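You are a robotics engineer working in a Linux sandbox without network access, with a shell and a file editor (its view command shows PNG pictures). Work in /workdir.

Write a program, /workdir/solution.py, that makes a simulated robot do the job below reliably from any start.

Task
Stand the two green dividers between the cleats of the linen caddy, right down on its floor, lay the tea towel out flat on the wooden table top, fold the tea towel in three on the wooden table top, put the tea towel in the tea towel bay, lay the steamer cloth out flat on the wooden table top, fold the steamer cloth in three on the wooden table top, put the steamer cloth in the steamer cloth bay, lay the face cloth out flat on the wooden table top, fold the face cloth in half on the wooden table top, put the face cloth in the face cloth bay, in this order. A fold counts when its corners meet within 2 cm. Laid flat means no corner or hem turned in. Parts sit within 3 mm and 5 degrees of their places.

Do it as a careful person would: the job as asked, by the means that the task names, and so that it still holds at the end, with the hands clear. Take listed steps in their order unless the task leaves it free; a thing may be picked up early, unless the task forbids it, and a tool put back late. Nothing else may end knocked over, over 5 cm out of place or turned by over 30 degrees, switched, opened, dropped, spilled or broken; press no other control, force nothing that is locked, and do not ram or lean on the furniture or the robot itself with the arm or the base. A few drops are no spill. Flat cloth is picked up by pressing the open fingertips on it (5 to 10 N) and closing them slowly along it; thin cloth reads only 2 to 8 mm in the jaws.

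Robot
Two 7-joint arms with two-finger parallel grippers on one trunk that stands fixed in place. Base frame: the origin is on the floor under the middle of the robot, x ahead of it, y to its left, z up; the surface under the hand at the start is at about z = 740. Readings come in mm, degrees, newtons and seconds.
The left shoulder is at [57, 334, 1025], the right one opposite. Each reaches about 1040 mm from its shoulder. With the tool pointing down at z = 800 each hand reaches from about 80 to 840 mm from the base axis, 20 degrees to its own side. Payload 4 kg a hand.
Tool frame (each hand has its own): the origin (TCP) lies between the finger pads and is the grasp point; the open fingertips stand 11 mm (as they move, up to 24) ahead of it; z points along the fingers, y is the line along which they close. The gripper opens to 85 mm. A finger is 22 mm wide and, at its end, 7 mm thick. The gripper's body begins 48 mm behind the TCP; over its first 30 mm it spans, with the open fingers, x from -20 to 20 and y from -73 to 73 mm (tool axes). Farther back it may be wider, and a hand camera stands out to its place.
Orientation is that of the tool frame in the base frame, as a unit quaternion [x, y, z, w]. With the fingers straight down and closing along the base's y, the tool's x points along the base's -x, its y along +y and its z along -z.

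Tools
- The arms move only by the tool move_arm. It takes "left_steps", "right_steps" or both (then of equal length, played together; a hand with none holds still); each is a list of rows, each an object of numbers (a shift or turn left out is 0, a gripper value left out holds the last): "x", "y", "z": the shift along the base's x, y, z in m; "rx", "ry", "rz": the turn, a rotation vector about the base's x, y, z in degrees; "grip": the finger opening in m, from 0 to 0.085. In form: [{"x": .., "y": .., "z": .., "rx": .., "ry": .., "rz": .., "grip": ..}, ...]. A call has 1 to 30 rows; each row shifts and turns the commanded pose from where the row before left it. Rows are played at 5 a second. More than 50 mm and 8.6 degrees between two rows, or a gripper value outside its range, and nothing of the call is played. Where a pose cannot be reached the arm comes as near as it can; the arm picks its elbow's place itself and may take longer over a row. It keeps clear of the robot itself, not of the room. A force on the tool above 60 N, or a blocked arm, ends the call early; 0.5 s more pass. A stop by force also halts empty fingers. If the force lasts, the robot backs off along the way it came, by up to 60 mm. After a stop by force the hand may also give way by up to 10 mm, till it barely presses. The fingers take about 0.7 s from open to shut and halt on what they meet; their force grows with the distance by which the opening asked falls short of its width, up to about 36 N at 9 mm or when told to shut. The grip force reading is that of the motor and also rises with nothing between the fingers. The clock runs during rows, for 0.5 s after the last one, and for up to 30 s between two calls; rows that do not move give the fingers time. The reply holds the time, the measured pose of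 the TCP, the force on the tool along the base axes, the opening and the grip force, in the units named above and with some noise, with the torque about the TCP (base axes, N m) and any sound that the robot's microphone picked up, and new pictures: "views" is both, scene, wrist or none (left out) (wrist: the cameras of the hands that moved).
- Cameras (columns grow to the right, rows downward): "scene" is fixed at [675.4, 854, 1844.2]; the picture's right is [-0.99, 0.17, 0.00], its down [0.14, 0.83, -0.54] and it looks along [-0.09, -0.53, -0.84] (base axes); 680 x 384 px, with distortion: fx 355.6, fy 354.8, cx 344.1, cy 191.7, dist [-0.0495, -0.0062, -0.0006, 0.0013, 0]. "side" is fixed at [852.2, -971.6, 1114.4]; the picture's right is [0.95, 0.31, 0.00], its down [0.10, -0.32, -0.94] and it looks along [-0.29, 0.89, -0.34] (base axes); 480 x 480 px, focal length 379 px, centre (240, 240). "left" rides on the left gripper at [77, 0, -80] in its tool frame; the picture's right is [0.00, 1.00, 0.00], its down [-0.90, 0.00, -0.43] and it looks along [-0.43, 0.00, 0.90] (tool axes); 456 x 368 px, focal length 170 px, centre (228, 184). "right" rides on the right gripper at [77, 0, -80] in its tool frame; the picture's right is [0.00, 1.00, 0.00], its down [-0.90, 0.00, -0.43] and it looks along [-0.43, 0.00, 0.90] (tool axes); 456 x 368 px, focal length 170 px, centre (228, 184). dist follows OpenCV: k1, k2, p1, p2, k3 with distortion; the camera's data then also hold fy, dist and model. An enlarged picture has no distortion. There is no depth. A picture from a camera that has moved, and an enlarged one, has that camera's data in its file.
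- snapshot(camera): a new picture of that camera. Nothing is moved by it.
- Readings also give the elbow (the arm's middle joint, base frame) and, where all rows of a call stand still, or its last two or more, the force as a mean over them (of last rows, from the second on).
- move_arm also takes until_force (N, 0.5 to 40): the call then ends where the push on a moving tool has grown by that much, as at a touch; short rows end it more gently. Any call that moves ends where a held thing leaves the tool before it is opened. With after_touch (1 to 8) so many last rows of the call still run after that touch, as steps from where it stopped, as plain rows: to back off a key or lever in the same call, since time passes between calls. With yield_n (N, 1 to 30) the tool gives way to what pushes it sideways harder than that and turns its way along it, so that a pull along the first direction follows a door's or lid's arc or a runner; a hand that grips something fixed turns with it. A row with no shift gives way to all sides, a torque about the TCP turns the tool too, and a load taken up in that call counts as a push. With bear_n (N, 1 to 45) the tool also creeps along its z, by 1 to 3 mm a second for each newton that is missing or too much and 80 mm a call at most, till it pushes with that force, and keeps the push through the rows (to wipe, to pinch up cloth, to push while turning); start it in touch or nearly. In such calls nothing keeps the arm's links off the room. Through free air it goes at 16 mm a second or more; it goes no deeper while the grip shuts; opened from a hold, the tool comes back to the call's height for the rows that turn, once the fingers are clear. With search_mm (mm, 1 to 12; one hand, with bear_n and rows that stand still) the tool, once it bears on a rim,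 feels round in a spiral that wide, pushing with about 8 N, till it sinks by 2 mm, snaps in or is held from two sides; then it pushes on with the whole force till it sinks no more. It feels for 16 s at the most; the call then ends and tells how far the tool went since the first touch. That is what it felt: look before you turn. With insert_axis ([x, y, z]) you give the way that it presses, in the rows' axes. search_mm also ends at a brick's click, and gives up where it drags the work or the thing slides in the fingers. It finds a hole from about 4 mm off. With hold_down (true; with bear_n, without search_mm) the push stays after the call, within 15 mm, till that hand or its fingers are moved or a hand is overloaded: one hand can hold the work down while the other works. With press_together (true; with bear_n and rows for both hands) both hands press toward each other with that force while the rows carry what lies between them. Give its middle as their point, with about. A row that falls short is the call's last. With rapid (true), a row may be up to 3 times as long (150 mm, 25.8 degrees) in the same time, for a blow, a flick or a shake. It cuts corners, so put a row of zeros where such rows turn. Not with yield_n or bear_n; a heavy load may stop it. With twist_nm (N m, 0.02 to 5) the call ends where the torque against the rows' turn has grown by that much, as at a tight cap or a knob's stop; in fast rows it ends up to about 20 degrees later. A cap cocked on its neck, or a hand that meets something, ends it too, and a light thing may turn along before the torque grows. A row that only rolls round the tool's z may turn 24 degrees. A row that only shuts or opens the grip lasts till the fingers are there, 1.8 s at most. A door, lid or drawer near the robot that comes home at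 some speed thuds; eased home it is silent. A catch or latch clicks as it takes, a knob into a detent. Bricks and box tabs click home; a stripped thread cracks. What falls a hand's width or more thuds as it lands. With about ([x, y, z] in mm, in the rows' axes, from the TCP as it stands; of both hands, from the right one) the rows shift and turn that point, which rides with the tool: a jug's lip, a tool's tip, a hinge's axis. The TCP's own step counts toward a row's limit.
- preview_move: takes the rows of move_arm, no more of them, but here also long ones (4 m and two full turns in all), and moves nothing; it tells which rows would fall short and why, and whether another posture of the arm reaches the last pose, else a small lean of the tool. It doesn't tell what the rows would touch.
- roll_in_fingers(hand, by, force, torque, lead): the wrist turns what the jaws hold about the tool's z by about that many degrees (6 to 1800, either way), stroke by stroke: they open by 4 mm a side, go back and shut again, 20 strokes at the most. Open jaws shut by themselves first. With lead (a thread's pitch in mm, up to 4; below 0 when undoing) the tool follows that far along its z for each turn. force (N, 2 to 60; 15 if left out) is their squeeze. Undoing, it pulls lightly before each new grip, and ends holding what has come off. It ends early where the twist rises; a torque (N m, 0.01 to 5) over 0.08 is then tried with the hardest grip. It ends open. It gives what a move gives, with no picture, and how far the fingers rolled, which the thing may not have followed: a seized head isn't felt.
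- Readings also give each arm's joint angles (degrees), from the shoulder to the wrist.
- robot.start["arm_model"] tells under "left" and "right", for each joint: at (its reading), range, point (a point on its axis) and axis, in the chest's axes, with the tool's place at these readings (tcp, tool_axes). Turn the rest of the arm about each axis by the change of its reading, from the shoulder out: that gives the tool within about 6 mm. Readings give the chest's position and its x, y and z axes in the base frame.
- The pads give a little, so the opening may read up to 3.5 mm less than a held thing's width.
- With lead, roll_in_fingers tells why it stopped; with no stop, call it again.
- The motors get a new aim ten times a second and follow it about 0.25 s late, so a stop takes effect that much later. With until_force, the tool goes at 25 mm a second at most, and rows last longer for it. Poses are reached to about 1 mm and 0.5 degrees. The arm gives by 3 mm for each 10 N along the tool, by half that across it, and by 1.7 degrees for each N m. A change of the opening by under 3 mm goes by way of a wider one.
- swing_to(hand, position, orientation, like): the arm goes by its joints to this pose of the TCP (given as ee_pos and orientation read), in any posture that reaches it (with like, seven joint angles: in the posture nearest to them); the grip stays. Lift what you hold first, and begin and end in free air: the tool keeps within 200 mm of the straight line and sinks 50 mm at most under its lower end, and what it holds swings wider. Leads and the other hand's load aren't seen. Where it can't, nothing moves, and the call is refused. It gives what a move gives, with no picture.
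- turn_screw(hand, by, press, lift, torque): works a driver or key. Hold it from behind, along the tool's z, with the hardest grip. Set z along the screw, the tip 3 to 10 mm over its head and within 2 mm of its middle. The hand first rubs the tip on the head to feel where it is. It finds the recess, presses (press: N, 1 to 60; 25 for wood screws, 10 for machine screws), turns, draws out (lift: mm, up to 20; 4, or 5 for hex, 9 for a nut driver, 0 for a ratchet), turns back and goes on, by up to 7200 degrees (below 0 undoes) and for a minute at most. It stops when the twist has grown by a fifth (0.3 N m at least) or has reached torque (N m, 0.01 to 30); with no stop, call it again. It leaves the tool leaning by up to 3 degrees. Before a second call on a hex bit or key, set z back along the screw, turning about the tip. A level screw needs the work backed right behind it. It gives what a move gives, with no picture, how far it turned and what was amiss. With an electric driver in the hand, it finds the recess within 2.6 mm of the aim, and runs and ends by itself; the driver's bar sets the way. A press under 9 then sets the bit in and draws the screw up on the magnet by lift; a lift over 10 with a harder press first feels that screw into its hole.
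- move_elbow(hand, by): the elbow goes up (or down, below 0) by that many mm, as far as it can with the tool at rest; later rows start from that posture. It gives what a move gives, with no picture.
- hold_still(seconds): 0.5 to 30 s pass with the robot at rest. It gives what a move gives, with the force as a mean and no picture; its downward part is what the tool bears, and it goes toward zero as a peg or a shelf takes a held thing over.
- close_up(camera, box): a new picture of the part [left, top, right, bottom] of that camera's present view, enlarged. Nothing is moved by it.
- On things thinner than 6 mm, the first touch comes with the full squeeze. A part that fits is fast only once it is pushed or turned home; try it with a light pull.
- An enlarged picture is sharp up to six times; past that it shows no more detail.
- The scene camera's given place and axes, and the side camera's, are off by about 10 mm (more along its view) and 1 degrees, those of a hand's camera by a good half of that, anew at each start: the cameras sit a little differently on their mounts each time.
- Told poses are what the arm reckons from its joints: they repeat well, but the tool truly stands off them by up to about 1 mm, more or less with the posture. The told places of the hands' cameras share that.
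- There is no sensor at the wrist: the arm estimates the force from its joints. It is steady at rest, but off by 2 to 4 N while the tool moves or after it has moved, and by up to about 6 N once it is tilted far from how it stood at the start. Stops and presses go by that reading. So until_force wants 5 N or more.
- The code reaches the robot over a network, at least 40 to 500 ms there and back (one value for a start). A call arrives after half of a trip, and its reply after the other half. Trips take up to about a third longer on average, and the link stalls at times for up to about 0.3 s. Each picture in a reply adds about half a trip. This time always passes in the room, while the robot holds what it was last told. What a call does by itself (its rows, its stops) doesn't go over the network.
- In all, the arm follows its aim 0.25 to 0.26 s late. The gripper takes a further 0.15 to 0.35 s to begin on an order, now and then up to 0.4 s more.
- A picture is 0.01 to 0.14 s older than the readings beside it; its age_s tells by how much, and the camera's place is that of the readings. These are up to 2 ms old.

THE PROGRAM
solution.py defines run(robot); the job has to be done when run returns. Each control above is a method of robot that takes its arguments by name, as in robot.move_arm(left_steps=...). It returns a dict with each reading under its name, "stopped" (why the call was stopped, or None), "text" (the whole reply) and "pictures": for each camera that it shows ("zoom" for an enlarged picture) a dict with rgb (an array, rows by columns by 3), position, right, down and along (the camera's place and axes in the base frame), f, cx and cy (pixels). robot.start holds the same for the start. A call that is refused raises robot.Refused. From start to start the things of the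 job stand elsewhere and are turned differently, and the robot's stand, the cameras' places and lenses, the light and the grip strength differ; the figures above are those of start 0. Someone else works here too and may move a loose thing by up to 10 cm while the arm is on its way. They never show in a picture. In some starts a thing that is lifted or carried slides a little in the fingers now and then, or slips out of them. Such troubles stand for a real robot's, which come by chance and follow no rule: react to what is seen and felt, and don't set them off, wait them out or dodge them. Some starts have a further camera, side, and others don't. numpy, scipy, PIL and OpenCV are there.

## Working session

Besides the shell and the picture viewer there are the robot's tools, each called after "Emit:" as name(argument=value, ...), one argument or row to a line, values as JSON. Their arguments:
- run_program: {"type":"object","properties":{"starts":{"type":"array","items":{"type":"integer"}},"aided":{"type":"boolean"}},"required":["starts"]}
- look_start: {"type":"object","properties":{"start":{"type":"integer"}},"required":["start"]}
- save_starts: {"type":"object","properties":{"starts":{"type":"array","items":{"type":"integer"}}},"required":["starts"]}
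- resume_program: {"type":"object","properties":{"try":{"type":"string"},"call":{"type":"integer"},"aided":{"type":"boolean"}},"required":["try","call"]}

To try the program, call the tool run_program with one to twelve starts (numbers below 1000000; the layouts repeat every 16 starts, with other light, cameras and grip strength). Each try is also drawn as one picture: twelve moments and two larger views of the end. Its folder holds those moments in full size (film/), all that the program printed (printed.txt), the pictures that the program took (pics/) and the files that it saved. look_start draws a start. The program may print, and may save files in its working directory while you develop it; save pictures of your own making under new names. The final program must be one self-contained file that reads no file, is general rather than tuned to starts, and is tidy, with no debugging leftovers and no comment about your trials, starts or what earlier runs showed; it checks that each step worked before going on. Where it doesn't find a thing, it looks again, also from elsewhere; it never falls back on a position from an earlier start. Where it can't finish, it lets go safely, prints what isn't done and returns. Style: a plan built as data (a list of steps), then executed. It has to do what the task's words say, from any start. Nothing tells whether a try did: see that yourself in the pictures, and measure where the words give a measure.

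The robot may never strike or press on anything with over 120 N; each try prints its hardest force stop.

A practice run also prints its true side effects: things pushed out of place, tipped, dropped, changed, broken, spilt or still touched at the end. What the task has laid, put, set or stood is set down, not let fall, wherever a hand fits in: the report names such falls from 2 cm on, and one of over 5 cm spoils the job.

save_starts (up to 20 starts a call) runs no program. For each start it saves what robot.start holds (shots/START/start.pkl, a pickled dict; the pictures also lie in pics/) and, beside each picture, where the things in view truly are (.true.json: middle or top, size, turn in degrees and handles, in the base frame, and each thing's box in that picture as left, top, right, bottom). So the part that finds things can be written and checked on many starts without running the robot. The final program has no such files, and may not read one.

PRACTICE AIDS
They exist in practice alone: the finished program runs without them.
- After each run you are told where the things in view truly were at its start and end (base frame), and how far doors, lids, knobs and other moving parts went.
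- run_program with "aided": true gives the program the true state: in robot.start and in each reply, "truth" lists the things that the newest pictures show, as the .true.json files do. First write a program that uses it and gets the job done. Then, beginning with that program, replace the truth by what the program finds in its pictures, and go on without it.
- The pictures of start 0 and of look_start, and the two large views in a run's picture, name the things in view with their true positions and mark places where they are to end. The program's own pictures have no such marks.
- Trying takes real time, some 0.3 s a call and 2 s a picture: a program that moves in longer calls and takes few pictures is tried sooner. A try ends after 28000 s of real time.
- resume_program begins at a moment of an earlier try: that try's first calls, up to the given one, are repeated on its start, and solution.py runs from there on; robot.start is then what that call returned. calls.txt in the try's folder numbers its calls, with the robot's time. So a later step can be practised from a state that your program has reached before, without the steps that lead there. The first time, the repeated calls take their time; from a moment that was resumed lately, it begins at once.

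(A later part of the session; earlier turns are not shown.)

```bash
cd /workdir && cat dev/p2_view.py dev/p3_bench.py
```

```text
# ---------------------------------------------------------------- pictures

HAND_OUTLINE = [(0.0, 0.66), (0.42, 0.66), (0.28, 0.42), (0.26, 0.12), (0.56, 0.12), (0.92, 0.42), (1.6, 0.62), (1.6, 1.3), (0.0, 1.3)]

WOOD, PINE, GREEN, BLUE, PINK, GREY = range(6)
COLOURS = np.array([(0.29, -0.24, 0.0), (0.13, -0.42, 0.10), (-0.33, -0.30, -0.08),
                    (-0.28, 0.25, 0.0), (0.38, 0.09, 0.08), (0.01, -0.01, 0.14)], np.float32)


def disc(radius):
    return cv2.getStructuringElement(cv2.MORPH_ELLIPSE, (2 * round(radius) + 1,) * 2)


def morph(mask, operation, radius):
    return cv2.morphologyEx(mask.astype(np.uint8), operation, disc(radius)) > 0


def blobs(mask):
    """The connected parts of a mask, largest first."""
    _, labels, stats, _ = cv2.connectedComponentsWithStats(mask.astype(np.uint8))
    return (labels == 1 + k for k in np.argsort(-stats[1:, cv2.CC_STAT_AREA]))


def nearest(values, centres):
    return np.argmin([((values - centre) ** 2).sum(-1) for centre in centres], 0)


class Box(namedtuple("Box", "centre angle size")):
    """A rectangle on the table; its first size runs along the heading angle."""

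    def point(self, local):
        along = bearing(self.angle)
        return self.centre + np.asarray(local, float) @ [along, across(along)]

    def local(self, xy):
        along = bearing(self.angle)
        return (xy - self.centre) @ np.transpose([along, across(along)])

    def holds(self, xy, margin=0.0):
        return np.all(np.abs(self.local(xy)) < np.array(self.size) / 2 + margin, axis=-1)

    def corners(self, margin=0.0):
        return self.point(np.array([(-1, -1), (1, -1), (1, 1), (-1, 1)]) * (np.array(self.size) / 2 + margin))


class View:
    """One picture with the geometry of its hand camera; mount is the correction of the camera's told place."""

    def __init__(self, picture, mount, opening=85.0):
        self.picture, self.opening = picture, opening
        told = Rotation.from_matrix(np.transpose([picture[k] for k in ("right", "down", "along")]))
        self.axes = (told * Rotation.from_rotvec(mount[3:], degrees=True)).as_matrix()
        self.eye = picture["position"] + told.apply(mount[:3])
        self.focal = picture["f"]
        self.centre = np.array([picture["cx"], picture["cy"]]) - 0.5

    def pixels(self, points):
        local = (np.asarray(points, float) - self.eye) @ self.axes
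        return local[..., :2] / np.maximum(local[..., 2:], 1.0) * self.focal + self.centre

    def on_level(self, pixels, z):
        slopes = (np.asarray(pixels, float) - self.centre) / self.focal
        rays = np.concatenate([slopes, np.ones_like(slopes[..., :1])], -1) @ self.axes.T
        return (self.eye + rays * (z - self.eye[2]) / rays[..., 2:])[..., :2]

    def clear_part(self):
        """The pixels that the hand's own fingers do not cover."""
        clear = np.ones(self.picture["rgb"].shape[:2], np.uint8)
        outline = np.array(HAND_OUTLINE if self.opening > 80 else [(0.0, 0.08), (0.56, 0.08), *HAND_OUTLINE[5:]])
        for side in (1, -1):
            cv2.fillPoly(clear, [np.int32(outline * (side, 1) * self.focal + self.centre)], 0)
        return cv2.erode(clear, disc(1), borderValue=0)


class Plan:
    """A view redrawn as a map of one level: rows run along x, columns along y."""

    def __init__(self, view, low, high, z, cell=1.0):
        self.view, self.low, self.z, self.cell = view, np.array(low, float), z, cell
        xs, ys = (np.arange(a, b, cell) for a, b in zip(low, high))
        grid = np.stack(np.broadcast_arrays(xs[:, None], ys[None, :], z), -1)
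        where = view.pixels(grid).astype(np.float32)
        self.rgb = cv2.remap(view.picture["rgb"], where, None, cv2.INTER_CUBIC)
        self.seen = cv2.remap(view.clear_part(), where, None, cv2.INTER_NEAREST) > 0

    def xy(self, cells):
        """Base-frame places of (column, row) cells."""
        return self.low + np.asarray(cells, float)[..., ::-1] * self.cell

    def cells(self, xy):
        return ((np.asarray(xy, float) - self.low) / self.cell)[..., ::-1]

    def places(self, mask):
        return self.xy(np.argwhere(mask)[:, ::-1])

    def inside(self, polygon):
        return cv2.fillPoly(np.zeros(self.seen.shape, np.uint8), [np.int32(np.round(self.cells(polygon)))], 1) > 0

    def sample(self, image, xy):
        return cv2.remap(image.astype(np.float32), self.cells(xy).astype(np.float32), None, cv2.INTER_LINEAR)

    @cached_property
    def classes(self):
        """The nearest of COLOURS for each cell, -1 where unseen; the colours adapt to the light of this picture."""
        logs = np.log(cv2.GaussianBlur(self.rgb.astype(np.float32), (0, 0), 0.8) + 4)
        colour = np.stack([logs[..., 0] - logs[..., 1], logs[..., 2] - logs[..., 1], 0.25 * (logs.mean(-1) - 4.6)], -1)
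        sample, centres = colour[self.seen][::17], COLOURS.copy()
        for _ in range(3):
            labels = nearest(sample, centres)
            for k in range(len(centres)):
                if (labels == k).sum() * self.cell ** 2 > 300:
                    centres[k] = COLOURS[k] + np.clip(np.median(sample[labels == k], 0) - COLOURS[k], -0.09, 0.09)
        return np.where(self.seen, nearest(colour, centres), -1)

    def fit(self, image, box, patches, reaches):
        """Shift and turn a box until its patches (middle, size) frame bright parts of the image; also tells the share of each side that fits."""
        points, normals = [], []
        for (middle, size), axis, side in itertools.product(patches, (0, 1), (-1, 1)):
            normal = side * np.eye(2)[axis]
            for share in np.linspace(-0.35, 0.35, 9):
                points.append(middle + (normal / 2 + share * np.eye(2)[1 - axis]) * size)
                normals.append(normal)
        points, normals = np.array(points), np.array(normals)
        terms = np.c_[normals, np.radians(points[:, 0] * normals[:, 1] - points[:, 1] * normals[:, 0]), np.abs(normals)]
        for reach in reaches:
            steps = np.arange(-reach, reach + 0.1, 0.5)
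            profiles = self.sample(cv2.GaussianBlur(image.astype(np.float32), (0, 0), 1.0), box.point(points[:, None] + steps[:, None] * normals[:, None]))
            fall = -np.gradient(profiles, axis=1)
            weights = np.maximum(fall - 0.6 * fall.max(1, keepdims=True), 0) + 1e-9
            offsets = weights @ steps / weights.sum(1)
            result = least_squares(lambda change: terms @ change - offsets, np.zeros(5), loss="soft_l1", f_scale=0.5)
            box = box._replace(centre=box.point(result.x[:2]), angle=box.angle + result.x[2])
        fits = (np.abs(result.fun) < 1.2) & (fall.max(1) > 0.25 * np.median(fall.max(1))) & (np.abs(result.x[3:]).max() < 4.5)
        return box, fits.reshape(len(patches), 4, -1).mean((0, 2))

    def grain(self):
        grey = np.log(self.rgb.astype(np.float32).sum(-1) + 30)
        return cv2.GaussianBlur(grey, (0, 0), 1.0) - cv2.GaussianBlur(grey, (0, 0), 5.0)


def grain_matches(one, other, surface, search):
    """Places in two plans of equal extent at which the same patch of wood grain shows."""
    half = 20
    grains = [p.grain() for p in (one, other)]
    bare = [cv2.erode(np.uint8(morph(np.isin(p.classes, surface), cv2.MORPH_CLOSE, 2)), np.ones((2 * half + 15,) * 2), borderValue=0) for p in (one, other)]
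    room = half + search
    pairs = []
    for r, c in itertools.product(*(range(room, n - room, half) for n in one.seen.shape)):
        if bare[0][r, c] and bare[1][r, c]:
            fit = cv2.matchTemplate(grains[1][r - room:r + room, c - room:c + room], grains[0][r - half:r + half, c - half:c + half], cv2.TM_CCOEFF_NORMED)
            _, best, _, (u, v) = cv2.minMaxLoc(fit)
            if best > 0.5 and 0 < u < 2 * search and 0 < v < 2 * search:
                peak = [(a - b) / (2 * (a + b - 2 * best) - 1e-9) for a, b in (fit[v, [u - 1, u + 1]], fit[[v - 1, v + 1], u])]
                pairs.append([(c, r), (c + u - search + peak[0], r + v - search + peak[1])])
    return one.xy(np.reshape(pairs, (-1, 2, 2)) - 0.5)


def camera_mount(pictures, low, high, z, surface):
    """The correction of a hand camera's place that makes the table look the same in all these pictures."""
    mount = np.zeros(6)
    for search in (22, 4):
        plans = [Plan(View(p, mount), low, high, z, 1.3) for p in pictures]
        links = []
        for pair in itertools.combinations(range(len(plans)), 2):
            places = grain_matches(plans[pair[0]], plans[pair[1]], surface, search)
            links.append([(k, plans[k].view.pixels(np.insert(places[:, side], 2, z, 1))) for side, k in enumerate(pair)])

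        def misfit(trial):
            views = [View(p, trial) for p in pictures]
            gaps = [views[i].on_level(a, z) - views[j].on_level(b, z) for (i, a), (j, b) in links]
            return np.r_[np.concatenate(gaps).ravel(), trial / (6, 6, 6, 0.7, 0.7, 0.7)]

        for scale in (5.0, 1.0):
            mount = least_squares(misfit, mount, loss="cauchy", f_scale=scale, x_scale=(6, 6, 6, 1, 1, 1)).x
    if (np.abs(misfit(mount)) < 1).sum() < 120:
        raise Trouble("too little of the table shows to true the hand camera on it")
    return mount


# ---------------------------------------------------------------- the table and the caddy

CADDY_SIZE, CADDY_FLOOR, CADDY_RIM, CLEAT_HEIGHT = (481.0, 316.0), 6.0, 45.0, 33.0
DIVIDER_TOP, DIVIDER_HEIGHT = np.array([298.0, 12.0]), 43.0
SLOTS = {"far": 68.5, "near": -61.5}
Marks = namedtuple("Marks", "colour height patches")
LABELS = Marks(GREY, CADDY_FLOOR, [(np.array([along, 0.0]), np.array([32.0, 150.0])) for along in (-149.3, 3.6, 153.1)])
SEATED_DIVIDERS = Marks(GREEN, CADDY_FLOOR + DIVIDER_HEIGHT, [(np.array([along, 0.0]), DIVIDER_TOP[::-1]) for along in SLOTS.values()])
ROOM = ((130.0, -620.0), (1100.0, 1020.0))
COUNTER_CORNER = (40.0, 265.0)
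CAMERA = (77.0, 0.0, -80.0)


def find_table(plans):
    """The near right and far left corners of the wooden top in plans of equal extent."""
    wood = np.sum([p.classes == WOOD for p in plans], 0) > 0.5 * np.sum([p.seen for p in plans], 0)
    top = next(blobs(morph(wood, cv2.MORPH_OPEN, 4)), None)
    if top is None or top.sum() * plans[0].cell ** 2 < 1e5:
        raise Trouble("no wooden table top in view")
    rows, columns = (np.flatnonzero(top.sum(axis) * plans[0].cell > 70) for axis in (1, 0))
    return plans[0].xy((columns[0], rows[0])), plans[0].xy((columns[-1], rows[-1]))


def find_caddy(view, z, marks):
    """The caddy, placed by the white labels on its floor or by the dividers in it; None if they do not show."""
    plan = Plan(view, *ROOM, z + marks.height, 3.0)
    marked = np.float32(plan.classes == marks.colour)
    ground = np.float32(plan.classes == PINE if marks is LABELS else plan.seen & (plan.classes != marks.colour))
    best = (0.0, None)
    for angle in range(-18, 19, 2):
        inner, border = np.zeros((2, 151, 151), np.float32)
        for middle, size in marks.patches:
            patch = Box(turned(middle, angle), angle, size)
            for stencil, margin in ((inner, 0), (border, 15)):
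                cv2.fillPoly(stencil, [np.int32(patch.corners(margin)[:, ::-1] / plan.cell + 75.5)], 1)
        border -= inner
        score = cv2.filter2D(marked, -1, inner / inner.sum()) * cv2.filter2D(ground, -1, border / border.sum())
        _, peak, _, cell = cv2.minMaxLoc(score)
        if peak > best[0]:
            best = (peak, Box(plan.xy(cell), angle, CADDY_SIZE))
    if best[0] < (0.25 if marks is LABELS else 0.45):
        return None
    plan = Plan(view, best[1].centre - 240, best[1].centre + 240, z + marks.height, 0.8)
    if marks is LABELS:
        caddy, shares = plan.fit(plan.rgb[..., 2], best[1], marks.patches, (7, 4, 3))
        return caddy if shares.mean() > 0.55 else None
    return plan.fit(plan.classes == GREEN, best[1], marks.patches, (14, 12))[0]


class Bench:
    """Knows the table and the caddy, and takes the hands and their cameras about over them."""

    def __init__(self, robot):
        self.robot = robot
        self.arms = Arms(robot)
        self.mount = {hand: np.zeros(6) for hand in HANDS}
        self.z = 740.0
        self.low, self.high = np.array(ROOM)
        self.caddy = None
        self.last_lay, self.history = {}, {}
        self.places, self.folds, self.seated = {}, {}, set()
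        self.misses, self.doubted = [], np.zeros(2)

    def stances(self, hand, tips, yaw, grip=None, level=False, pitch=0.0):
        """The poses with the fingertips here, the nearest to this yaw and pitch first; level keeps both tips equally high."""
        axis = at(across(bearing(yaw if level else self.arms.azimuth(hand, tips))), 0)
        for lean in sorted(range(-32, 33 if tips[2] < self.z + 60 else 57, 4), key=abs):
            rot = Rotation.from_rotvec(-lean * axis, degrees=True) * tool(yaw, pitch)
            pose = Pose(tips + 11 * math.sin(slant(rot)) * UP - TIP * rot.apply(UP), rot, grip)
            if self.arms.slack(hand, pose) > 0 and self.clear(pose):
                yield pose

    def stance(self, hand, tips, yaw, grip=None, level=False, pitch=0.0):
        return next(self.stances(hand, tips, yaw, grip, level, pitch), None)

    def within_reach(self, hand, pose):
        """The pose itself, or one that leans enough to put the fingertips in the same place."""
        return pose if self.arms.slack(hand, pose) > -8 else self.stance(hand, tips_of(pose), yaw_of(pose), pose.grip) or pose

    def clear(self, pose):
        """Whether the hand's body stays off the table and off the counter at the table's near left corner."""
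        (x, y, z), radius = balls(pose)[2:].T, HAND_BALLS[2:, 3]
        at_counter = (x - radius < self.low[0] + COUNTER_CORNER[0]) & (y + radius > self.high[1] - COUNTER_CORNER[1])
        return not np.any(at_counter & (z - radius < self.z + 260) | (z - radius < self.z + 15))

    def on_table(self, xy, margin):
        """Whether a place is on the table and this far from the caddy."""
        return bool(np.all((self.low + 4 < xy) & (xy < self.high - 4))) and not self.caddy.holds(xy, margin)

    def approach(self, hand, goal, height):
        """Waypoints from where the hand is, not lower than this height on the way, to the goal."""
        start = self.arms.aim[hand]
        height = min(height, max(start.pos[2], goal.pos[2]) + length((goal.pos - start.pos)[:2]) / 2)
        first = self.within_reach(hand, raised(start, max(height - start.pos[2], 0)))
        last = self.within_reach(hand, raised(goal, max(height - goal.pos[2], 0), goal.grip))
        twists = [wrap(yaw_of(p) - self.arms.azimuth(hand, p.pos)) for p in (start, goal)]
        middle = between(first, last, 0.5)
        if abs(twists[0] - twists[1]) > 140 or self.arms.slack(hand, middle) < 0:
            tips = tips_of(middle)
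            middle = self.stance(hand, tips, self.arms.azimuth(hand, tips) + np.mean(twists)) or middle
        return [start, first, middle._replace(grip=goal.grip), last, goal]

    def travel(self, goals, height=120.0):
        """Take hands through free air to these poses, together or in turn so that they keep apart."""
        routes = {hand: self.approach(hand, goal, self.z + height) for hand, goal in goals.items()}
        for order in ([list(goals)], [[h] for h in goals], [[h] for h in reversed(goals)]):
            now, gaps = dict(self.arms.aim), []
            for group in order:
                gaps.append(self.arms.path_gap({h: routes[h] if h in group else [now[h]] * 5 for h in HANDS}))
                now.update({h: goals[h] for h in group})
            if min(gaps) > min(0.0, self.arms.gap(self.arms.aim) - 1):
                for group in order:
                    self.arms.go({hand: routes[hand][1:] for hand in group})
                return
        if all(length(self.arms.aim[h].pos - self.rest(h).pos) < 10 for h in HANDS):
            raise Trouble("the hands would meet")
        self.arms.go({hand: self.approach(hand, self.rest(hand), self.z + height)[1:] for hand in HANDS})
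        self.travel(goals, height)

    def rest(self, hand):
        """A pose in which the hand is out of the other's way."""
        side = self.caddy.centre[1] + (-20 if hand == "right" else 680)
        return Pose(np.array([self.caddy.centre[0] - 40, side, self.z + 230]), tool(0, 10))

    def camera_over(self, hand, xy, height, yaw=0.0, pitch=5.0):
        """A pose with the hand's camera this high over a place, or as near to it as the arm reaches."""
        outward = bearing(self.arms.azimuth(hand, xy))
        for nudge, lean in itertools.product((0, -40, 40, -80, 80, -140, 140, -220, -320, -450), (0, 7, -7, 14, 21, 28)):
            rot = Rotation.from_rotvec(-lean * at(across(outward), 0), degrees=True) * tool(yaw, pitch)
            pose = Pose(at(xy + nudge * outward, self.z + height) - rot.apply(CAMERA), rot, 85.0)
            if self.arms.slack(hand, pose) > 0 and self.clear(pose):
                return pose
        raise Trouble("no place to look from")

    def view(self, hand, around=None):
        """A new picture of the hand's camera, enlarged to these points if any are given."""
        if around is None:
            return View(self.robot.snapshot(camera=hand)["pictures"][hand], self.mount[hand], self.arms.opening(hand))
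        pose = self.arms.measured(hand)
        slopes = (around - pose.pos - pose.rot.apply(CAMERA)) @ pose.rot.apply([(0, 1, 0), (-0.9, 0, -0.43), (-0.43, 0, 0.9)]).T
        pixels = slopes[:, :2] / slopes[:, 2:] * 170 + (228, 184)
        half = min(max(np.ptp(pixels, axis=0) / (456, 368)) / 2 + 0.02, 0.5) * np.array([456, 368])
        middle = np.clip((pixels.min(0) + pixels.max(0)) / 2, half, (456, 368) - half)
        box = [round(v) for v in (*(middle - half), *(middle + half))]
        return View(self.robot.close_up(camera=hand, box=box)["pictures"]["zoom"], self.mount[hand])

    def survey(self):
        """Find the table and the caddy, and true each hand camera on pictures from several sides."""
        starts = {"left": (520, 400), "right": (520, -250)}
        for hand in HANDS:
            self.arms.swing(hand, Pose(at(starts[hand], self.z + 390), tool(0, 18)))
        views = {hand: [self.view(hand)] for hand in HANDS}
        self.low, self.high = find_table([Plan(views[h][0], *ROOM, self.z, 4.0) for h in HANDS])
        self.caddy = find_caddy(views["right"][0], self.z, LABELS)
        if self.caddy is None:
            self.search_caddy(LABELS)
        centres = {"left": self.caddy.centre + (20, 640), "right": self.caddy.centre}
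        for offset, height, yaw, pitch in (((20, 60), 330, 75, 15), ((-90, 0), 300, 0, 25), ((70, -60), 310, -75, 15)):
            self.travel({hand: self.camera_over(hand, centres[hand] + offset, height, yaw, pitch) for hand in HANDS})
            for hand in HANDS:
                views[hand].append(self.view(hand))
        self.feel_table(Plan(views["left"][2], self.low, self.high, self.z, 4.0))
        floor = self.caddy.corners(20)
        areas = {"left": ((self.low[0], floor[:, 1].max()), self.high, self.z, (WOOD,)),
                 "right": (floor.min(0), floor.max(0), self.z + CADDY_FLOOR, (PINE, GREY))}
        for hand in HANDS:
            self.mount[hand] = camera_mount([v.picture for v in views[hand]], *areas[hand])
        self.low, self.high = find_table([Plan(View(v.picture, self.mount[h]), *ROOM, self.z, 4.0) for h in HANDS for v in views[h]])

    def feel_table(self, plan):
        """Touch a bare spot of the table to learn its height."""
        room = cv2.distanceTransform(np.pad(np.uint8(plan.classes == WOOD), 1), cv2.DIST_L2, 3)[1:-1, 1:-1] * plan.cell
        spots = plan.places(room > min(70, 0.8 * room.max()))
        spot = spots[np.argmin(np.linalg.norm(spots - self.arms.aim["left"].pos[:2], axis=1))]
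        above = self.stance("left", at(spot, self.z + 22), yaw_of(self.arms.aim["left"]), 0.0)
        self.travel({"left": above})
        if self.arms.move({"left": raised(above, -50)}, 25, until_force=7):
            raise Trouble("the table is not where it seemed")
        self.z = tips_of(self.arms.measured("left"))[2]
        self.arms.go({"left": raised(above, 150)})

    def search_caddy(self, marks):
        """Look for the caddy with the right hand, from more than one place if need be; gives the view that shows it."""
        first = self.caddy.centre if self.caddy else np.array([560.0, -200.0])
        for offset, height, yaw in (((0, 0), 340, 90), ((0, 0), 450, 0), ((0, 120), 480, 0), ((0, -120), 480, 0)):
            self.travel({"right": self.camera_over("right", first + offset, height, yaw, 8)})
            view = self.view("right")
            caddy = find_caddy(view, self.z, marks)
            if caddy:
                self.caddy = caddy
                return view
        raise Trouble("the caddy is not to be found")

    def free_hands(self):
        """Set down whatever is still held, and lift the hands."""
        for hand in HANDS:
            now = self.arms.aim[hand]
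            if self.arms.holds(hand):
                self.arms.move({hand: raised(now, self.z - tips_of(now)[2])}, 25, until_force=8)
                self.arms.move({hand: Pose(grip=30.0)})
            now = self.arms.aim[hand]
            if tips_of(now)[2] < self.z + 60:
                self.arms.move({hand: self.within_reach(hand, raised(now, 70))}, 120)
```

```bash
cd /workdir && cat dev/p4_dividers.py; cat dev/dbg.py dev/r2.py dev/ed.py
```

```text
# ---------------------------------------------------------------- dividers

def loose_dividers(bench, view):
    """The green bars not yet seated, each as wide as it looks at the height of a standing divider's top; those in the caddy first."""
    plan = Plan(view, (bench.low[0] - 60, bench.caddy.centre[1] - 240), bench.high, bench.z + DIVIDER_HEIGHT, 2.0)
    green = morph(plan.classes == GREEN, cv2.MORPH_OPEN, 1)
    for slot in bench.seated:
        foot = Box(bench.caddy.point((SLOTS[slot], 0)), bench.caddy.angle + 90, DIVIDER_TOP).corners(6)
        corners = [at(xy, bench.z + CADDY_FLOOR + height) for xy in foot for height in (0, DIVIDER_HEIGHT)]
        green &= ~plan.inside(cv2.convexHull(np.float32(view.on_level(view.pixels(corners), plan.z)))[:, 0])
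    mask = green | morph(green, cv2.MORPH_DILATE, 5) & (plan.classes == GREY) & ~plan.inside(bench.caddy.corners(2))
    points, depths = plan.places(mask), cv2.distanceTransform(np.uint8(mask), cv2.DIST_L2, 5)[mask] * plan.cell
    bars, weights = [], depths.copy()
    for _ in range(4):
        lines = []
        for angle in range(180):
            counts = np.histogram(points @ across(bearing(angle)), np.arange(-1501, 1502, 2), weights=weights)[0]
            counts = np.convolve(counts, [1, 2, 3, 3, 3, 2, 1], "same")
            lines.append((counts.max(), angle, 2 * counts.argmax() - 1500))
        strength, angle, offset = max(lines)
        line = Box(offset * across(bearing(angle)), angle, DIVIDER_TOP)
        along, aside = line.local(points).T
        filled = np.histogram(along[np.abs(aside) < 5], np.arange(-1502, 1503, 4))[0] > 2
        score = np.convolve(filled, np.r_[[-2] * 3, 0, [1] * 73, 0, [-2] * 3], "same")
        if score.max() > 25 and strength > 1200:
            middle = line.point((4 * np.median(np.flatnonzero(score == score.max())) - 1500, 0))
            bars.append(Box(middle, angle, (DIVIDER_TOP[0], 2 * np.percentile(depths[np.abs(aside) < 5], 75))))
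        weights[np.abs(aside) < 25] = 0
    return sorted(bars, key=lambda bar: not is_in_caddy(bench, bar))


def is_in_caddy(bench, bar):
    return bool(bench.caddy.holds(bar.point([(-110, 0), (0, 0), (110, 0)]), -4).any())


def misalignment(bar, other):
    return abs(bar.local(other.centre)[1]) + 2 * abs(wrap(bar.angle - other.angle, 180))


def upper_face(bench, bar, size, height):
    """A face of this size at this height, measured exactly from right over the bar; None if the bar shows no such face."""
    z, frame = bench.z + height, bar.corners(25)
    plan = Plan(bench.view("right", np.insert(frame, 2, z, 1)), frame.min(0), frame.max(0), z, 0.6)
    greenness = np.log((plan.rgb[..., 1] + 4.0) / (plan.rgb[..., 0] + 4.0))
    face, shares = plan.fit(greenness, bar._replace(size=size), [(np.zeros(2), size)], (14, 5, 3))
    return face if shares.min() > 0.5 else None


def spot_divider(bench):
    """Bring the right camera straight over a loose divider that stands and give its top; a fallen one is righted first."""
    lookouts = [Box(bench.caddy.point(p), 0.0, DIVIDER_TOP) for p in ((-30, 235), (-30, 380), (-30, 60), (120, 330))]
    bars, fallen = loose_dividers(bench, bench.view("right")), []
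    for _ in range(14):
        if not bars and not lookouts:
            break
        aim = bars[0] if bars else lookouts.pop(0)
        aim = aim._replace(angle=15 + wrap(aim.angle - 15, 180))
        bench.travel({"right": bench.camera_over("right", aim.point((50, 0)), 305 if bars else 420, aim.angle, 12)})
        bars = sorted(loose_dividers(bench, bench.view("right")), key=lambda bar: misalignment(aim, bar))
        if not bars or misalignment(aim, bars[0]) > 12 or length(aim.centre - bars[0].centre) > 30:
            continue
        bar = bars.pop(0)
        bar = bar._replace(angle=aim.angle + wrap(bar.angle - aim.angle, 180))
        if is_in_caddy(bench, bar):
            bars = [lift_out(bench, bar)]
        elif bar.size[1] < 22:
            if top := upper_face(bench, bar, DIVIDER_TOP, DIVIDER_HEIGHT):
                return top
            bars.append(bar)
        elif not bars or any(misalignment(bar, other) < 20 for other in fallen):
            if not stand_up(bench, bar):
                draw_clear(bench, bar)
            bars = [bar]
        else:
            fallen.append(bar)
            bars.append(bar)
    raise Trouble("no loose divider is to be found standing")


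def divider_grasp(bench, hand, tips, angle):
    """The hand's pose on a divider, and the one rolled just enough to be in reach; the divider follows that roll."""
    for roll, pitch in sorted(itertools.product(range(-12, 13, 4), range(-32, 33, 4)), key=lambda lean: 8 * abs(lean[0]) + abs(lean[1])):
        rot = tool(angle, pitch)
        level = Pose(tips + 11 * abs(math.sin(math.radians(pitch))) * UP - TIP * rot.apply(UP), rot)
        grasp = pivoted(level, tips, at(bearing(angle), 0), roll)
        if bench.arms.slack(hand, grasp) > 0 and bench.clear(grasp):
            return level, grasp
    raise Trouble("the divider is out of reach")


def shut_on(arms, hand, grasp, *widths):
    """Go down over a divider and grip it; tells whether it reads one of these widths, and lets go if not."""
    opening, above = arms.grip[hand], arms.aim[hand]
    if arms.move({hand: grasp}, 25, until_force=7):
        arms.settle(hand, grasp)
        arms.move({hand: [Pose(grip=0.0), Pose()]})
    if any(abs(arms.opening(hand) - width) < 4 for width in widths):
        return True
    arms.go({hand: [Pose(grip=opening), above]})
    return False


def draw_clear(bench, bar):
    """Press on a divider that leaves no room for the fingers, and draw it away from the caddy's walls."""
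    way, inside = across(bearing(bar.angle)), bench.caddy.holds(bar.centre, -10)
    way *= math.copysign(1, way @ (bar.centre - bench.caddy.centre)) * (-1 if inside else 1)
    touch, _ = divider_grasp(bench, "right", at(bar.centre + way * (bar.size[1] / 2 - 9), bench.z + 4), bar.angle)
    bench.travel({"right": raised(touch, 70, 0.0)})
    if not bench.arms.move({"right": touch}, 25, until_force=7):
        bench.arms.move({"right": shifted(bench.arms.aim["right"], at(45 * way, 0))}, 30, bear_n=6)
    bench.arms.go({"right": raised(bench.arms.aim["right"], 70)})


def set_aside(bench, rot, angle):
    """Set a held divider down on a bare stretch of table and give its place; it points along this angle with the hand turned so."""
    arms, rot = bench.arms, Rotation.from_euler("z", bench.caddy.angle - angle, degrees=True) * rot
    bench.travel({"left": bench.camera_over("left", bench.caddy.point((0, 440)), 450)})
    plan = Plan(bench.view("left"), bench.low, bench.high, bench.z, 3.0)
    bench.travel({"left": bench.rest("left")})
    options = []
    for aside, along in itertools.product(range(220, 440, 20), (-40, -100, 20)):
        spot = Box(bench.caddy.point((along, aside)), bench.caddy.angle, DIVIDER_TOP)
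        pose = Pose(at(spot.centre, bench.z) - TIP * rot.apply(UP), rot)
        bare = (plan.inside(spot.corners(40)) & (plan.classes == WOOD)).sum() * plan.cell ** 2 / np.prod(DIVIDER_TOP + 80)
        options.append((min(100 * bare, 99) + min(arms.slack("right", raised(pose, 100)), 0), spot, pose))
    _, spot, pose = max(options, key=lambda option: option[0])
    arms.go({"right": [raised(pose, 100), raised(pose, 45)]}, 200)
    arms.move({"right": raised(pose, -3)}, 25, until_force=9)
    arms.go({"right": [Pose(grip=arms.opening("right") + 18), raised(arms.aim["right"], 70)]})
    return spot


def lift_out(bench, bar):
    """Feel for a divider that has fallen into the caddy and take it back to the table; gives where it is then."""
    arms = bench.arms
    floor, _ = divider_grasp(bench, "right", at(bar.centre, bench.z + CADDY_FLOOR), bar.angle)
    bench.travel({"right": raised(floor, 95, 0.0)})
    arms.move({"right": floor}, 25, until_force=6)
    height = arms.aim["right"].pos[2] - floor.pos[2]
    arms.go({"right": [raised(floor, height + 25), Pose(grip=min(bar.size[1] + 20, 64.0))]})
    if not shut_on(arms, "right", raised(floor, max(height - 14, 1)), DIVIDER_TOP[1], DIVIDER_HEIGHT):
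        draw_clear(bench, bar)
        return bar
    arms.go({"right": raised(floor, height + 85)}, 100)
    return set_aside(bench, floor.rot, bar.angle)


def stand_up(bench, bar):
    """Hand a divider that lies flat from the right hand to the left, each leaning halfway, and stand it where it lay."""
    arms, thickness = bench.arms, DIVIDER_TOP[1]
    face = upper_face(bench, bar, np.array([DIVIDER_TOP[0], DIVIDER_HEIGHT]), thickness)
    if not (face and all(bench.on_table(face.point((40, side * 38)), 3) for side in (-1, 1))):
        return False
    lying, _ = divider_grasp(bench, "right", at(face.point((40, 0)), bench.z + 1), face.angle)
    standing, _ = divider_grasp(bench, "left", at(face.point((-65, 0)), bench.z + 24), face.angle)
    bench.travel({"right": raised(lying, 25, 57.0)})
    if not shut_on(arms, "right", lying, DIVIDER_HEIGHT):
        return False

    def aloft(pose, height, roll):
        middle = at(face.centre, bench.z + height / 2)
        pose = pivoted(pivoted(pose, middle, UP, -face.angle), middle, (1, 0, 0), roll)
        return shifted(pose, at((500, face.centre[1] + 40), bench.z + 110) - middle)

    giving, taking = aloft(lying, thickness, 45), aloft(standing, DIVIDER_HEIGHT, -45)
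    backed = {hand: shifted(pose, -45 * pose.rot.apply(UP)) for hand, pose in (("right", giving), ("left", taking))}
    arms.go({"right": [raised(lying, 70), giving]}, 150)
    arms.go({"left": bench.approach("left", backed["left"]._replace(grip=30.0), bench.z + 200)[1:]})
    if not shut_on(arms, "left", taking, thickness):
        arms.go({"left": bench.rest("left")})
        arms.go({"right": [raised(lying, 70), raised(lying, 15)]}, 150)
        raise Trouble("the left hand missed the divider")
    arms.go({"right": [Pose(grip=62.0), Pose(), backed["right"], bench.rest("right")]}, 150)
    arms.go({"left": [raised(standing, 70), raised(standing, 15)]}, 150)
    arms.move({"left": raised(standing, -4)}, 25, until_force=8)
    arms.go({"left": [Pose(grip=30.0), raised(standing, 70)]})
    bench.travel({"left": bench.rest("left")})
    return True


def pick_divider(bench):
    """Grip a loose divider by its middle; gives its top as it stood and the hand's two poses on it."""
    top = spot_divider(bench)
    level, grasp = divider_grasp(bench, "right", at(top.centre, bench.z + 24), top.angle)
    if bench.caddy.holds(top.centre, 36):
        grasp = shifted(grasp, at(2.5 * across(bearing(bench.caddy.angle)), 0))
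    bench.travel({"right": raised(grasp, 32, 23.0)})
    bench.arms.settle("right", raised(grasp, 28))
    if green_share(bench.view("right"), [at(top.point((along, 0)), bench.z + DIVIDER_HEIGHT) for along in range(-90, 31, 5)]) < 0.6:
        raise Trouble("the divider has been moved")
    if not shut_on(bench.arms, "right", grasp, DIVIDER_TOP[1]):
        raise Trouble("the fingers missed the divider")
    return top, level, grasp


def green_share(view, points):
    """How many of these points in space look green, as a share."""
    red, green, _ = cv2.remap(view.picture["rgb"], np.float32(view.pixels([points])), None, cv2.INTER_LINEAR)[0].T + 4.0
    return float(np.mean(green > 1.15 * red))


def way_into_slot(bench, seat, floor):
    """Poses that feel the held divider in, leaning so that an edge leads: one end to the wall, then its side to the cleats."""
    lengthwise, sideways = (at(bearing(bench.caddy.angle + turn), 0) for turn in (90, 0))
    options = []
    for side, lean in itertools.product((-1, 1), (20, 14)):
        leaning = pivoted(seat, floor + side * DIVIDER_TOP[1] / 2 * sideways, lengthwise, side * lean)
        slanted = pivoted(leaning, floor + DIVIDER_TOP[0] / 2 * lengthwise, sideways, -2.2)
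        steps = [(slanted, -3, -3, 12), (slanted, -3, -3, 0), (slanted, 2, -3, 0), (leaning, 1.6, -3, 2), (leaning, 1.2, -3, -2.5),
                 (leaning, 1.2, 2, -2.5), (seat, 1.2, 1.6, -2.5), (seat, 1.2, 1.6, -8)]
        steps = [shifted(pose, along * lengthwise + side * aside * sideways + (CLEAT_HEIGHT + height) * UP) for pose, along, aside, height in steps]
        options.append((min(bench.arms.slack("right", steps[0]), 10) + lean / 10, steps))
    return max(options, key=lambda option: option[0])[1]


def is_seated(bench, slot):
    """Whether a divider shows in this slot from wall to wall and, pressed on its top, proves to stand on the floor."""
    view, z = bench.search_caddy(LABELS), bench.z + CADDY_FLOOR + DIVIDER_HEIGHT
    for end in (-1, 1):
        if green_share(view, [at(bench.caddy.point((SLOTS[slot] + aside, end * along)), z) for along in range(70, 145, 6) for aside in (-2, 2)]) < 0.4:
            return False
    touch = bench.stance("right", at(bench.caddy.point((SLOTS[slot], 0)), z), bench.caddy.angle, 0.0, level=True)
    bench.travel({"right": raised(touch, 24, 0.0)})
    bench.arms.move({"right": raised(touch, -8)}, 25, until_force=10)
    height = bench.arms.measured("right").pos[2] - touch.pos[2]
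    bench.arms.go({"right": raised(touch, 70)})
    if abs(height) < 2.5:
        bench.seated.add(slot)
    return slot in bench.seated


def seat_divider(bench, slot):
    """Stand a loose divider between a pair of cleats, down on the caddy's floor."""
    arms = bench.arms
    if is_seated(bench, slot):
        return
    top, level, grasp = pick_divider(bench)
    turn = Rotation.from_euler("z", bench.caddy.angle + math.copysign(90, top.angle + 30) - top.angle, degrees=True)
    floor = at(bench.caddy.point((SLOTS[slot], 0)), bench.z + CADDY_FLOOR)
    seat = Pose(floor + turn.apply(level.pos - at(top.centre, bench.z)), turn * level.rot)
    entry, *way = way_into_slot(bench, seat, floor)
    if arms.move({"right": [raised(grasp, 62), raised(entry, 6), entry]}, 200):
        arms.settle("right", entry)
        if arms.move({"right": way[:5]}, 20, until_force=14) and arms.move({"right": way[5:]}, 20, until_force=14):
            arms.move({"right": raised(way[-1], 5 - CLEAT_HEIGHT)}, 20, until_force=14)
    seated = arms.measured("right").pos[2] < seat.pos[2] + 8 and arms.opening("right") > 8
    if not seated and arms.opening("right") > 8:
        upright = raised(way[-1], arms.aim["right"].pos[2] - way[-1].pos[2] + 1)
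        arms.move({"right": [upright, raised(seat, 66)]}, 40)
        set_aside(bench, level.rot, top.angle)
    else:
        arms.go({"right": [Pose(grip=30.0), raised(arms.aim["right"], 70)]})
    if not (seated and is_seated(bench, slot)):
        raise Trouble("the divider did not go down between the cleats")

# ---- development helpers
import time, pickle, json
import os, builtins
_LOG = open('log.txt', 'w', buffering=1)
def print(*a, **k): builtins.print(*a, **k, file=_LOG)
def say(*a): builtins.print(*a); print(*a)
class Spy:
    def __init__(s, robot, verbose=True):
        s._r = robot; s.start = robot.start; s.Refused = robot.Refused; s.truth = {}; s.n = 0; s.verbose = verbose; s.t0 = time.time(); s.clock = 0
        s._take(robot.start)
    def _take(s, r):
        seen = {}
        for t in r.get('truth', []) or []: seen.setdefault(t['name'], []).append(t)
        s.truth.update(seen)
        s.clock = r.get('clock', s.clock)
    def __getattr__(s, name):
        f = getattr(s._r, name)
        def call(**kw):
            s.n += 1
            r = f(**kw); s._take(r)
            if s.verbose and 'clock' in r:
                hands = [h for h in HANDS if h + '_steps' in kw or kw.get('hand') == h]
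                o = {k: v for k, v in kw.items() if k in ('until_force', 'bear_n', 'rapid')}
                n = max([len(kw.get(h + '_steps', [])) for h in HANDS])
                print('  #%d t=%.1f real=%.0f %s %d %s' % (s.n, r['clock'], time.time() - s.t0, name, n, o or ''), ' | '.join('%s %s F%s o%.1f/%.0f j%s' % (h[0].upper(), r[h + '_ee_pos'], r[h + '_force'], r[h + '_opening'], r[h + '_finger_force'], np.round(r[h + '_joint angles']).astype(int).tolist()) for h in hands))
                if r['stopped']: print('     STOP', r['stopped'][:110])
                for l in r['text'].split('\n'):
                    if 'reach' in l or 'sound' in l or 'clear' in l or 'heard' in l: print('     !', l[:200])
            return r
        return call
    def corners(s, name, show=True):
        t = s.truth[name][0]
        if show: print('  TRUTH', name, np.array(t['own_corners']).astype(int).tolist(), t['lies_open'], t['top_z'])
        return np.array(t['own_corners'])
    def zoom(s, cam, P, half):
        c = s.start['pictures'].get(cam) if 'pictures' in s.start else None
        if c is None or c.get('rgb') is None:
            if not hasattr(s, '_cams'): s._cams = {}
            if cam not in s._cams: s._cams[cam] = s.snapshot(camera=cam)['pictures'][cam]
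            c = s._cams[cam]
        d = np.array(P) - c['position']; z = d @ c['along']
        u = c['cx'] + c['f'] * (d @ c['right']) / z; v = c['cy'] + c['f'] * (d @ c['down']) / z
        H, W = c['rgb'].shape[:2]; hv = c['f'] * half / z; hu = hv * W / H
        box = [int(max(0, u - hu)), int(max(0, v - hv)), int(min(W, u + hu)), int(min(H, v + hv))]
        return s.close_up(camera=cam, box=box)
def V(*a): return np.array(a, float)


import traceback
DATA = []; T_END = 1150; STATE = dict(step='', variant=None)
def truth_line(robot, name):
    if name not in robot.truth: return ''
    t = robot.truth[name][0]; c = np.array(t['own_corners'])
    return '%s open %.2f top %d sides %s' % (c.astype(int).tolist(), t['lies_open'], t['top_z'], [round(length(c[k] - c[k - 1])) for k in range(4)])
def record(bench, cloth, s, hand):
    DATA.append(dict(name=cloth.name, pic=s.plan.view.picture, mount=bench.mount[hand], truth=bench.robot.truth.get(cloth.name, [None])[0], low=s.plan.low, high=s.plan.low + np.array(s.mask.shape) * 0.8, z=s.plan.z - cloth.thickness,
                     table=(bench.low, bench.high), caddy=tuple(bench.caddy), lay=bench.last_lay.get(cloth) and tuple(bench.last_lay[cloth]), n=bench.robot.n, acts=[], step=STATE['step'], variant=STATE['variant'], bay=hand == 'right'))
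    STATE['variant'] = None
    pickle.dump(DATA, open('looks.pkl', 'wb'))
    print('LOOK', len(DATA) - 1, STATE['step'], cloth.name, 'area %.2f' % (s.area / cloth.length / cloth.width), 'sides', np.round(s.sides), 'fault', round(turned_in(s)[0][0]), truth_line(bench.robot, cloth.name))
class Enough(BaseException): pass
_find = find_cloth
def find_cloth(bench, cloth):
    if bench.robot.clock > T_END: raise Enough()
    s = _find(bench, cloth); record(bench, cloth, s, 'left'); return s
_inbay = cloth_in_bay
def cloth_in_bay(bench, cloth):
    s = _inbay(bench, cloth)
    if s: record(bench, cloth, s, 'right')
    return s
_stroke = Grip.stroke
_take = Grip.take
def take(self, *a):
    _take(self, *a); print('NOTE grip', [(self.arms.opening(h), round(self.arms.state[h + '_finger_force'])) for h in self.fingers])
Grip.take = take
def stroke(self, openings, height, force, *more):
    kind = 'take' if openings[0] > 0 else 'out' if self.bite.tilt < 0 else 'unpinch'
    print('STROKE', kind, [(h, np.round(f.hold.xy).tolist(), round(f.yaw), round(math.degrees(math.acos(min(1, -self.touches[h].pose.rot.apply(UP)[2]))))) for h, f in self.fingers.items()], 'turn', round(self.route[-1].turn), 'end', np.round(self.route[-1].xy), 'cost', round(self.cost))
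    _stroke(self, openings, height, force, *more)
    if kind == 'unpinch': return
    if DATA: DATA[-1]['acts'].append(([(h, f.place, f.inward) for h, f in self.fingers.items()], self.bite.opening, [self.arms.opening(h) for h in self.fingers])); DATA[-1]['bite'] = tuple(self.bite) + (CORNER_DEPTH,); DATA[-1].setdefault('op', STATE.get('op')); pickle.dump(DATA, open('looks.pkl', 'wb'))
    print('OPEN', STATE.get('op'), [self.arms.opening(h) for h in self.fingers], STATE.get('pinch', ''))
Grip.stroke = stroke
def tagged(name):
    f = globals()[name]
    def g(*a, **k):
        STATE['op'] = name; return f(*a, **k)
    g.__name__ = name; globals()[name] = g
for _n in 'hang_by_tip hang_by_hem stroke_out pinch_out take_out turn_over'.split(): tagged(_n)
_stretch = Grip.stretch
def stretch(self, station, most):
    a = self.span(); s = _stretch(self, station, most); print('SPAN', round(a), round(s)); return s
Grip.stretch = stretch
K = int(os.getcwd().split('start')[-1]) if 'start' in os.getcwd() else 0
def logged(step):
    def action(bench, *a):
        STATE['step'] = STATE['op'] = step.action.__name__
        try: step.action(bench, *a)
        except Trouble as e: print('TROUBLE', type(e).__name__, round(bench.robot.clock), step.words, e); STATE['trail'] = STATE.get('trail', '') + '!'; raise
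        print('DONE', round(bench.robot.clock), step.words); STATE['trail'] = STATE.get('trail', '') + dict(survey='s', seat_divider='d', lay_flat='L', fold='F', stow='P')[step.action.__name__]
    return step._replace(action=action)
PLAN = [logged(s) for s in PLAN]
_run = run
def run(robot):
    try: _run(Spy(robot))
    except Enough: pass
    except Exception as e:
        print(traceback.format_exc()); say('FAIL', repr(e)[:200])
    say(STATE.get('trail'))
def sub(f, a, b):
    f = '/workdir/dev/' + f + '.py'; s = open(f).read(); assert s.count(a) == 1, (f, a, s.count(a)); open(f, 'w').write(s.replace(a, b))
```

```bash
cd /workdir && ls -t dev | head -30; cat dev/lab.py
```

```text
an16.py
an15.py
an14.py
an13.py
an12.py
an11.py
lab.py
p7_cloth.py
an10.py
variants.py
stows2.py
r2.py
p8_plan.py
an9.py
v3.py
p6_grip.py
p5_shape.py
an8.py
an7.py
an6.py
an1.py
an5.py
p1_arms.py
p3_bench.py
grips.py
slips.py
x12.py
seq.py
x15.py
p4_dividers.py
import random
T_END = 900
_rng = random.Random(K)
_C = [TEA_TOWEL, STEAMER_CLOTH, TEA_TOWEL, FACE_CLOTH, STEAMER_CLOTH, TEA_TOWEL][K % 6]
if K % 12 == 5: _C = FACE_CLOTH
CLOTHS = (_C,) + tuple(c for c in CLOTHS if c is not _C)
LAB = []; CNT = dict(n=0)
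def corners_now(b, cloth):
    return np.array(b.robot.truth[cloth.name][0]['own_corners'])
def shots(b, hands):
    return [cv2.resize(b.robot.close_up(camera=h, box=[158, 170, 298, 283])['pictures']['zoom']['rgb'], (210, 170), interpolation=cv2.INTER_AREA) for h in hands]
_fold = fold
def fold(bench, cloth):
    globals()['CREASE_SHIFT'] = _rng.choice([1.5, 5.5]); CNT['n'] = 0
    _fold(bench, cloth)
VAR = dict(A=(48, 8, 8), B=(35, 9, 7), D=(48, 8, 8), E=(64, 6, 8), H=(46, 4, 8))
def still_good(c, cloth):
    s = sorted(length((c[k] - c[k - 1])[:2]) for k in range(4))
    return s[2] > 232 and all(-32 < d - cloth.length / 3 < 22 for d in s[:2])
def stow(b, cloth):
    arms = b.arms; shape = find_cloth(b, cloth); c0 = corners_now(b, cloth)
    if not still_good(c0, cloth) or CNT['n'] >= 5: raise Undone('lab: refold')
    name = _rng.choice(list(VAR)); opening, tilt, out = VAR[name]; rel = _rng.choice([1, 2])
    e = np.argmax((shape.frame + np.roll(shape.frame, -1, 0)) @ b.folds[cloth].leading); a, c = np.roll(shape.frame, -e, 0)[:2]; along = unit(c - a); way = -across(along)
    def grip_for(opening, tilt, out):
        holds = [Hold(corner + side * 25 * along + out * way, -way) for corner, side in ((a, 1), (c, -1))]; bite = Bite(float(opening), tilt, 0, force=7.)
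        middle = middle_of(holds, bite); hang = shape.sides.min() - (opening - out - 8)
        route = [Station(middle - way * hang * 0.15, 0.6 * hang + 5), Station(middle - way * 0.45 * hang, hang + 70)] + descent(middle + way * np.clip((520 - shape.centre[0]) * way[0], -20, 20), way, hang, 0.0, 4.0, 20.0)
        return choose_grip(b, shape, holds, bite, [(0, route)])
    grip = grip_for(opening, tilt, out)
    if not grip: raise Undone('lab: no grip')
    b.doubted = shape.centre; hands = sorted(grip.fingers); row = dict(K=K, look=len(DATA) - 1, cloth=cloth.name, var=name, rel=rel, n=CNT['n'], shift=CREASE_SHIFT, c0=c0, way=way, frame=shape.frame, o=[], pics=[]); CNT['n'] += 1
    read = lambda: row['o'].append([arms.opening(h) for h in hands])
    if name == 'D':
        pre = grip_for(30, 9, 6)
        pre.hover(30.); pre.stroke([30, 25, 20, 15, 10, 7], 5, 7.)
        arms.move({h: raised(t.opened(48), 14, 48.) for h, t in grip.touches.items()}, 80)
    else: grip.hover(grip.bite.opening)
    grip.stroke([*np.arange(grip.bite.opening, 3.9, -5.0), 0.0, 0.0], 2 + 1.5 * cloth.thickness, 7.); read(); row['pics'] += shots(b, hands)
    row['f'] = [arms.state[h + '_finger_force'] for h in hands]
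    arms.move({h: raised(arms.aim[h], 12) for h in hands}, 60); read()
    arms.move(grip.paths(grip.route[:2]), 150); arms.state.update(b.robot.hold_still(seconds=1.5)); read(); row['pics'] += shots(b, hands)
    row['c1'] = corners_now(b, cloth); row['tips'] = [tips_of(arms.measured(h)) for h in hands]
    arms.move(grip.paths(grip.route[2:]), 80); read()
    if rel == 1: grip.smooth_down(16 * way)
    else:
        now = {h: arms.aim[h] for h in hands}; far = 0.6 * (opening - out)
        arms.move({h: [Pose(grip=2 * arms.opening(h) + 8), Pose(), Pose(), shifted(p, at(0.3 * far * way, 9)), shifted(p, at(far * way, 9)), shifted(p, at(far * way, 2))] for h, p in now.items()}, 60)
        arms.move({h: [Pose()] * 8 for h in now}, bear_n=6); arms.move({h: shifted(p, at(far * way, 70)) for h, p in now.items()}, 120)
    b.robot.snapshot(camera='left'); row['c2'] = corners_now(b, cloth)
    LAB.append(row); pickle.dump(LAB, open('lab.pkl', 'wb'))
    raise Trouble('lab: again')
PEEL = dict(P1=(-8, 70, 2.5, 7), P2=(13, 50, 0, 4.5), P3=(22, 36, 0, 9), P4=None, P5=(-8, 54, 2.5, 7), P6=(45, 50, 0, 6))
def triangle(b, cloth):
    shape = find_cloth(b, cloth); best = None
    for k in (0, 1):
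        tips = [min(shape.tips, key=lambda t: length(t.xy - shape.frame[j])) for j in (k, k + 2)]
        holds, bite = corner_holds(b, cloth, tips); side = across(unit(holds[1].xy - holds[0].xy))
        for s in (1, -1):
            g = choose_grip(b, shape, holds, bite, hang_routes(middle_of(holds, bite), s * side, [(0, work_area(b).point((-120, 20)), -AHEAD, 165)]))
            if g and (best is None or g.cost < best.cost): best = g
    if not best: raise Undone('lab: no diagonal')
    best.take(cloth, shape, 15); best.carry(best.route[:4], 250); lay_down(b, cloth, best, best.route[4:], 165); CNT['n'] = 0
def peel(b, cloth):
    arms = b.arms; shape = find_cloth(b, cloth); c0 = corners_now(b, cloth)
    k = int(length((c0[0] - c0[2])[:2]) > length((c0[1] - c0[3])[:2])); pair = c0[[k, k + 2]]; ends = c0[[1 - k, 3 - k]]
    if length((pair[0] - pair[1])[:2]) > 65 or length((ends[0] - ends[1])[:2]) < 290 or CNT['n'] >= 9: raise Undone('lab: new triangle')
    way = unit((pair.mean(0) - ends.mean(0))[:2]); tip = max(shape.tips, key=lambda t: t.xy @ way); tip = tip._replace(inward=-way)
    name = _rng.choice(list(PEEL)); b.doubted = shape.centre
    row = dict(K=K, look=len(DATA) - 1, cloth=cloth.name, var=name, n=CNT['n'], c0=c0, k=k, tip=tip.xy, way=way, o=[], pics=[]); CNT['n'] += 1
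    depth, opening, tilt, force = PEEL[name] or (-20, 4, 0, 9)
    grip = choose_grip(b, shape, [Hold(tip.xy - depth * way, -way)], Bite(float(opening), tilt, 12, force=force))
    if not grip: raise Undone('lab: no grip')
    (hand, touch), = grip.touches.items()
    if name == 'P4':
        grip.hover(0.); p = raised(touch.opened(0), 7); arms.move({hand: p}, 120); arms.settle(hand, p); arms.move({hand: shifted(p, at(-110 * way, 0))}, 70); row['pics'] += shots(b, [hand])
        arms.move({hand: raised(arms.aim[hand], 70)}); b.robot.snapshot(camera=hand); row['c1'] = corners_now(b, cloth)
    else:
        grip.hover(grip.bite.opening); grip.stroke([*np.arange(grip.bite.opening, 3.9, -5.0), 0.0, 0.0], 14, force); row['o'].append(arms.opening(hand)); row['pics'] += shots(b, [hand])
        low = arms.aim[hand]; arms.move({hand: [raised(low, 12), shifted(low, at(-25 * way, 75))]}, 100); arms.state.update(b.robot.hold_still(seconds=1)); row['o'].append(arms.opening(hand))
        row['pics'] += shots(b, [hand]); row['c1'] = corners_now(b, cloth)
        arms.move({hand: raised(low, 8)}, 100)
        if depth < 0: grip.smooth_down(40 * way)
        else: grip.unpinch(cloth)
    LAB.append(row); pickle.dump(LAB, open('lab.pkl', 'wb'))
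    raise Trouble('lab: again')
if _C is FACE_CLOTH:
    triangle.__name__ = 'fold'; peel.__name__ = 'stow'; fold, stow = triangle, peel
PLAN = PLAN[:3] + [logged(Step(f.__name__, f, (_C,), 99)) for f in (lay_flat, fold, stow)]
```

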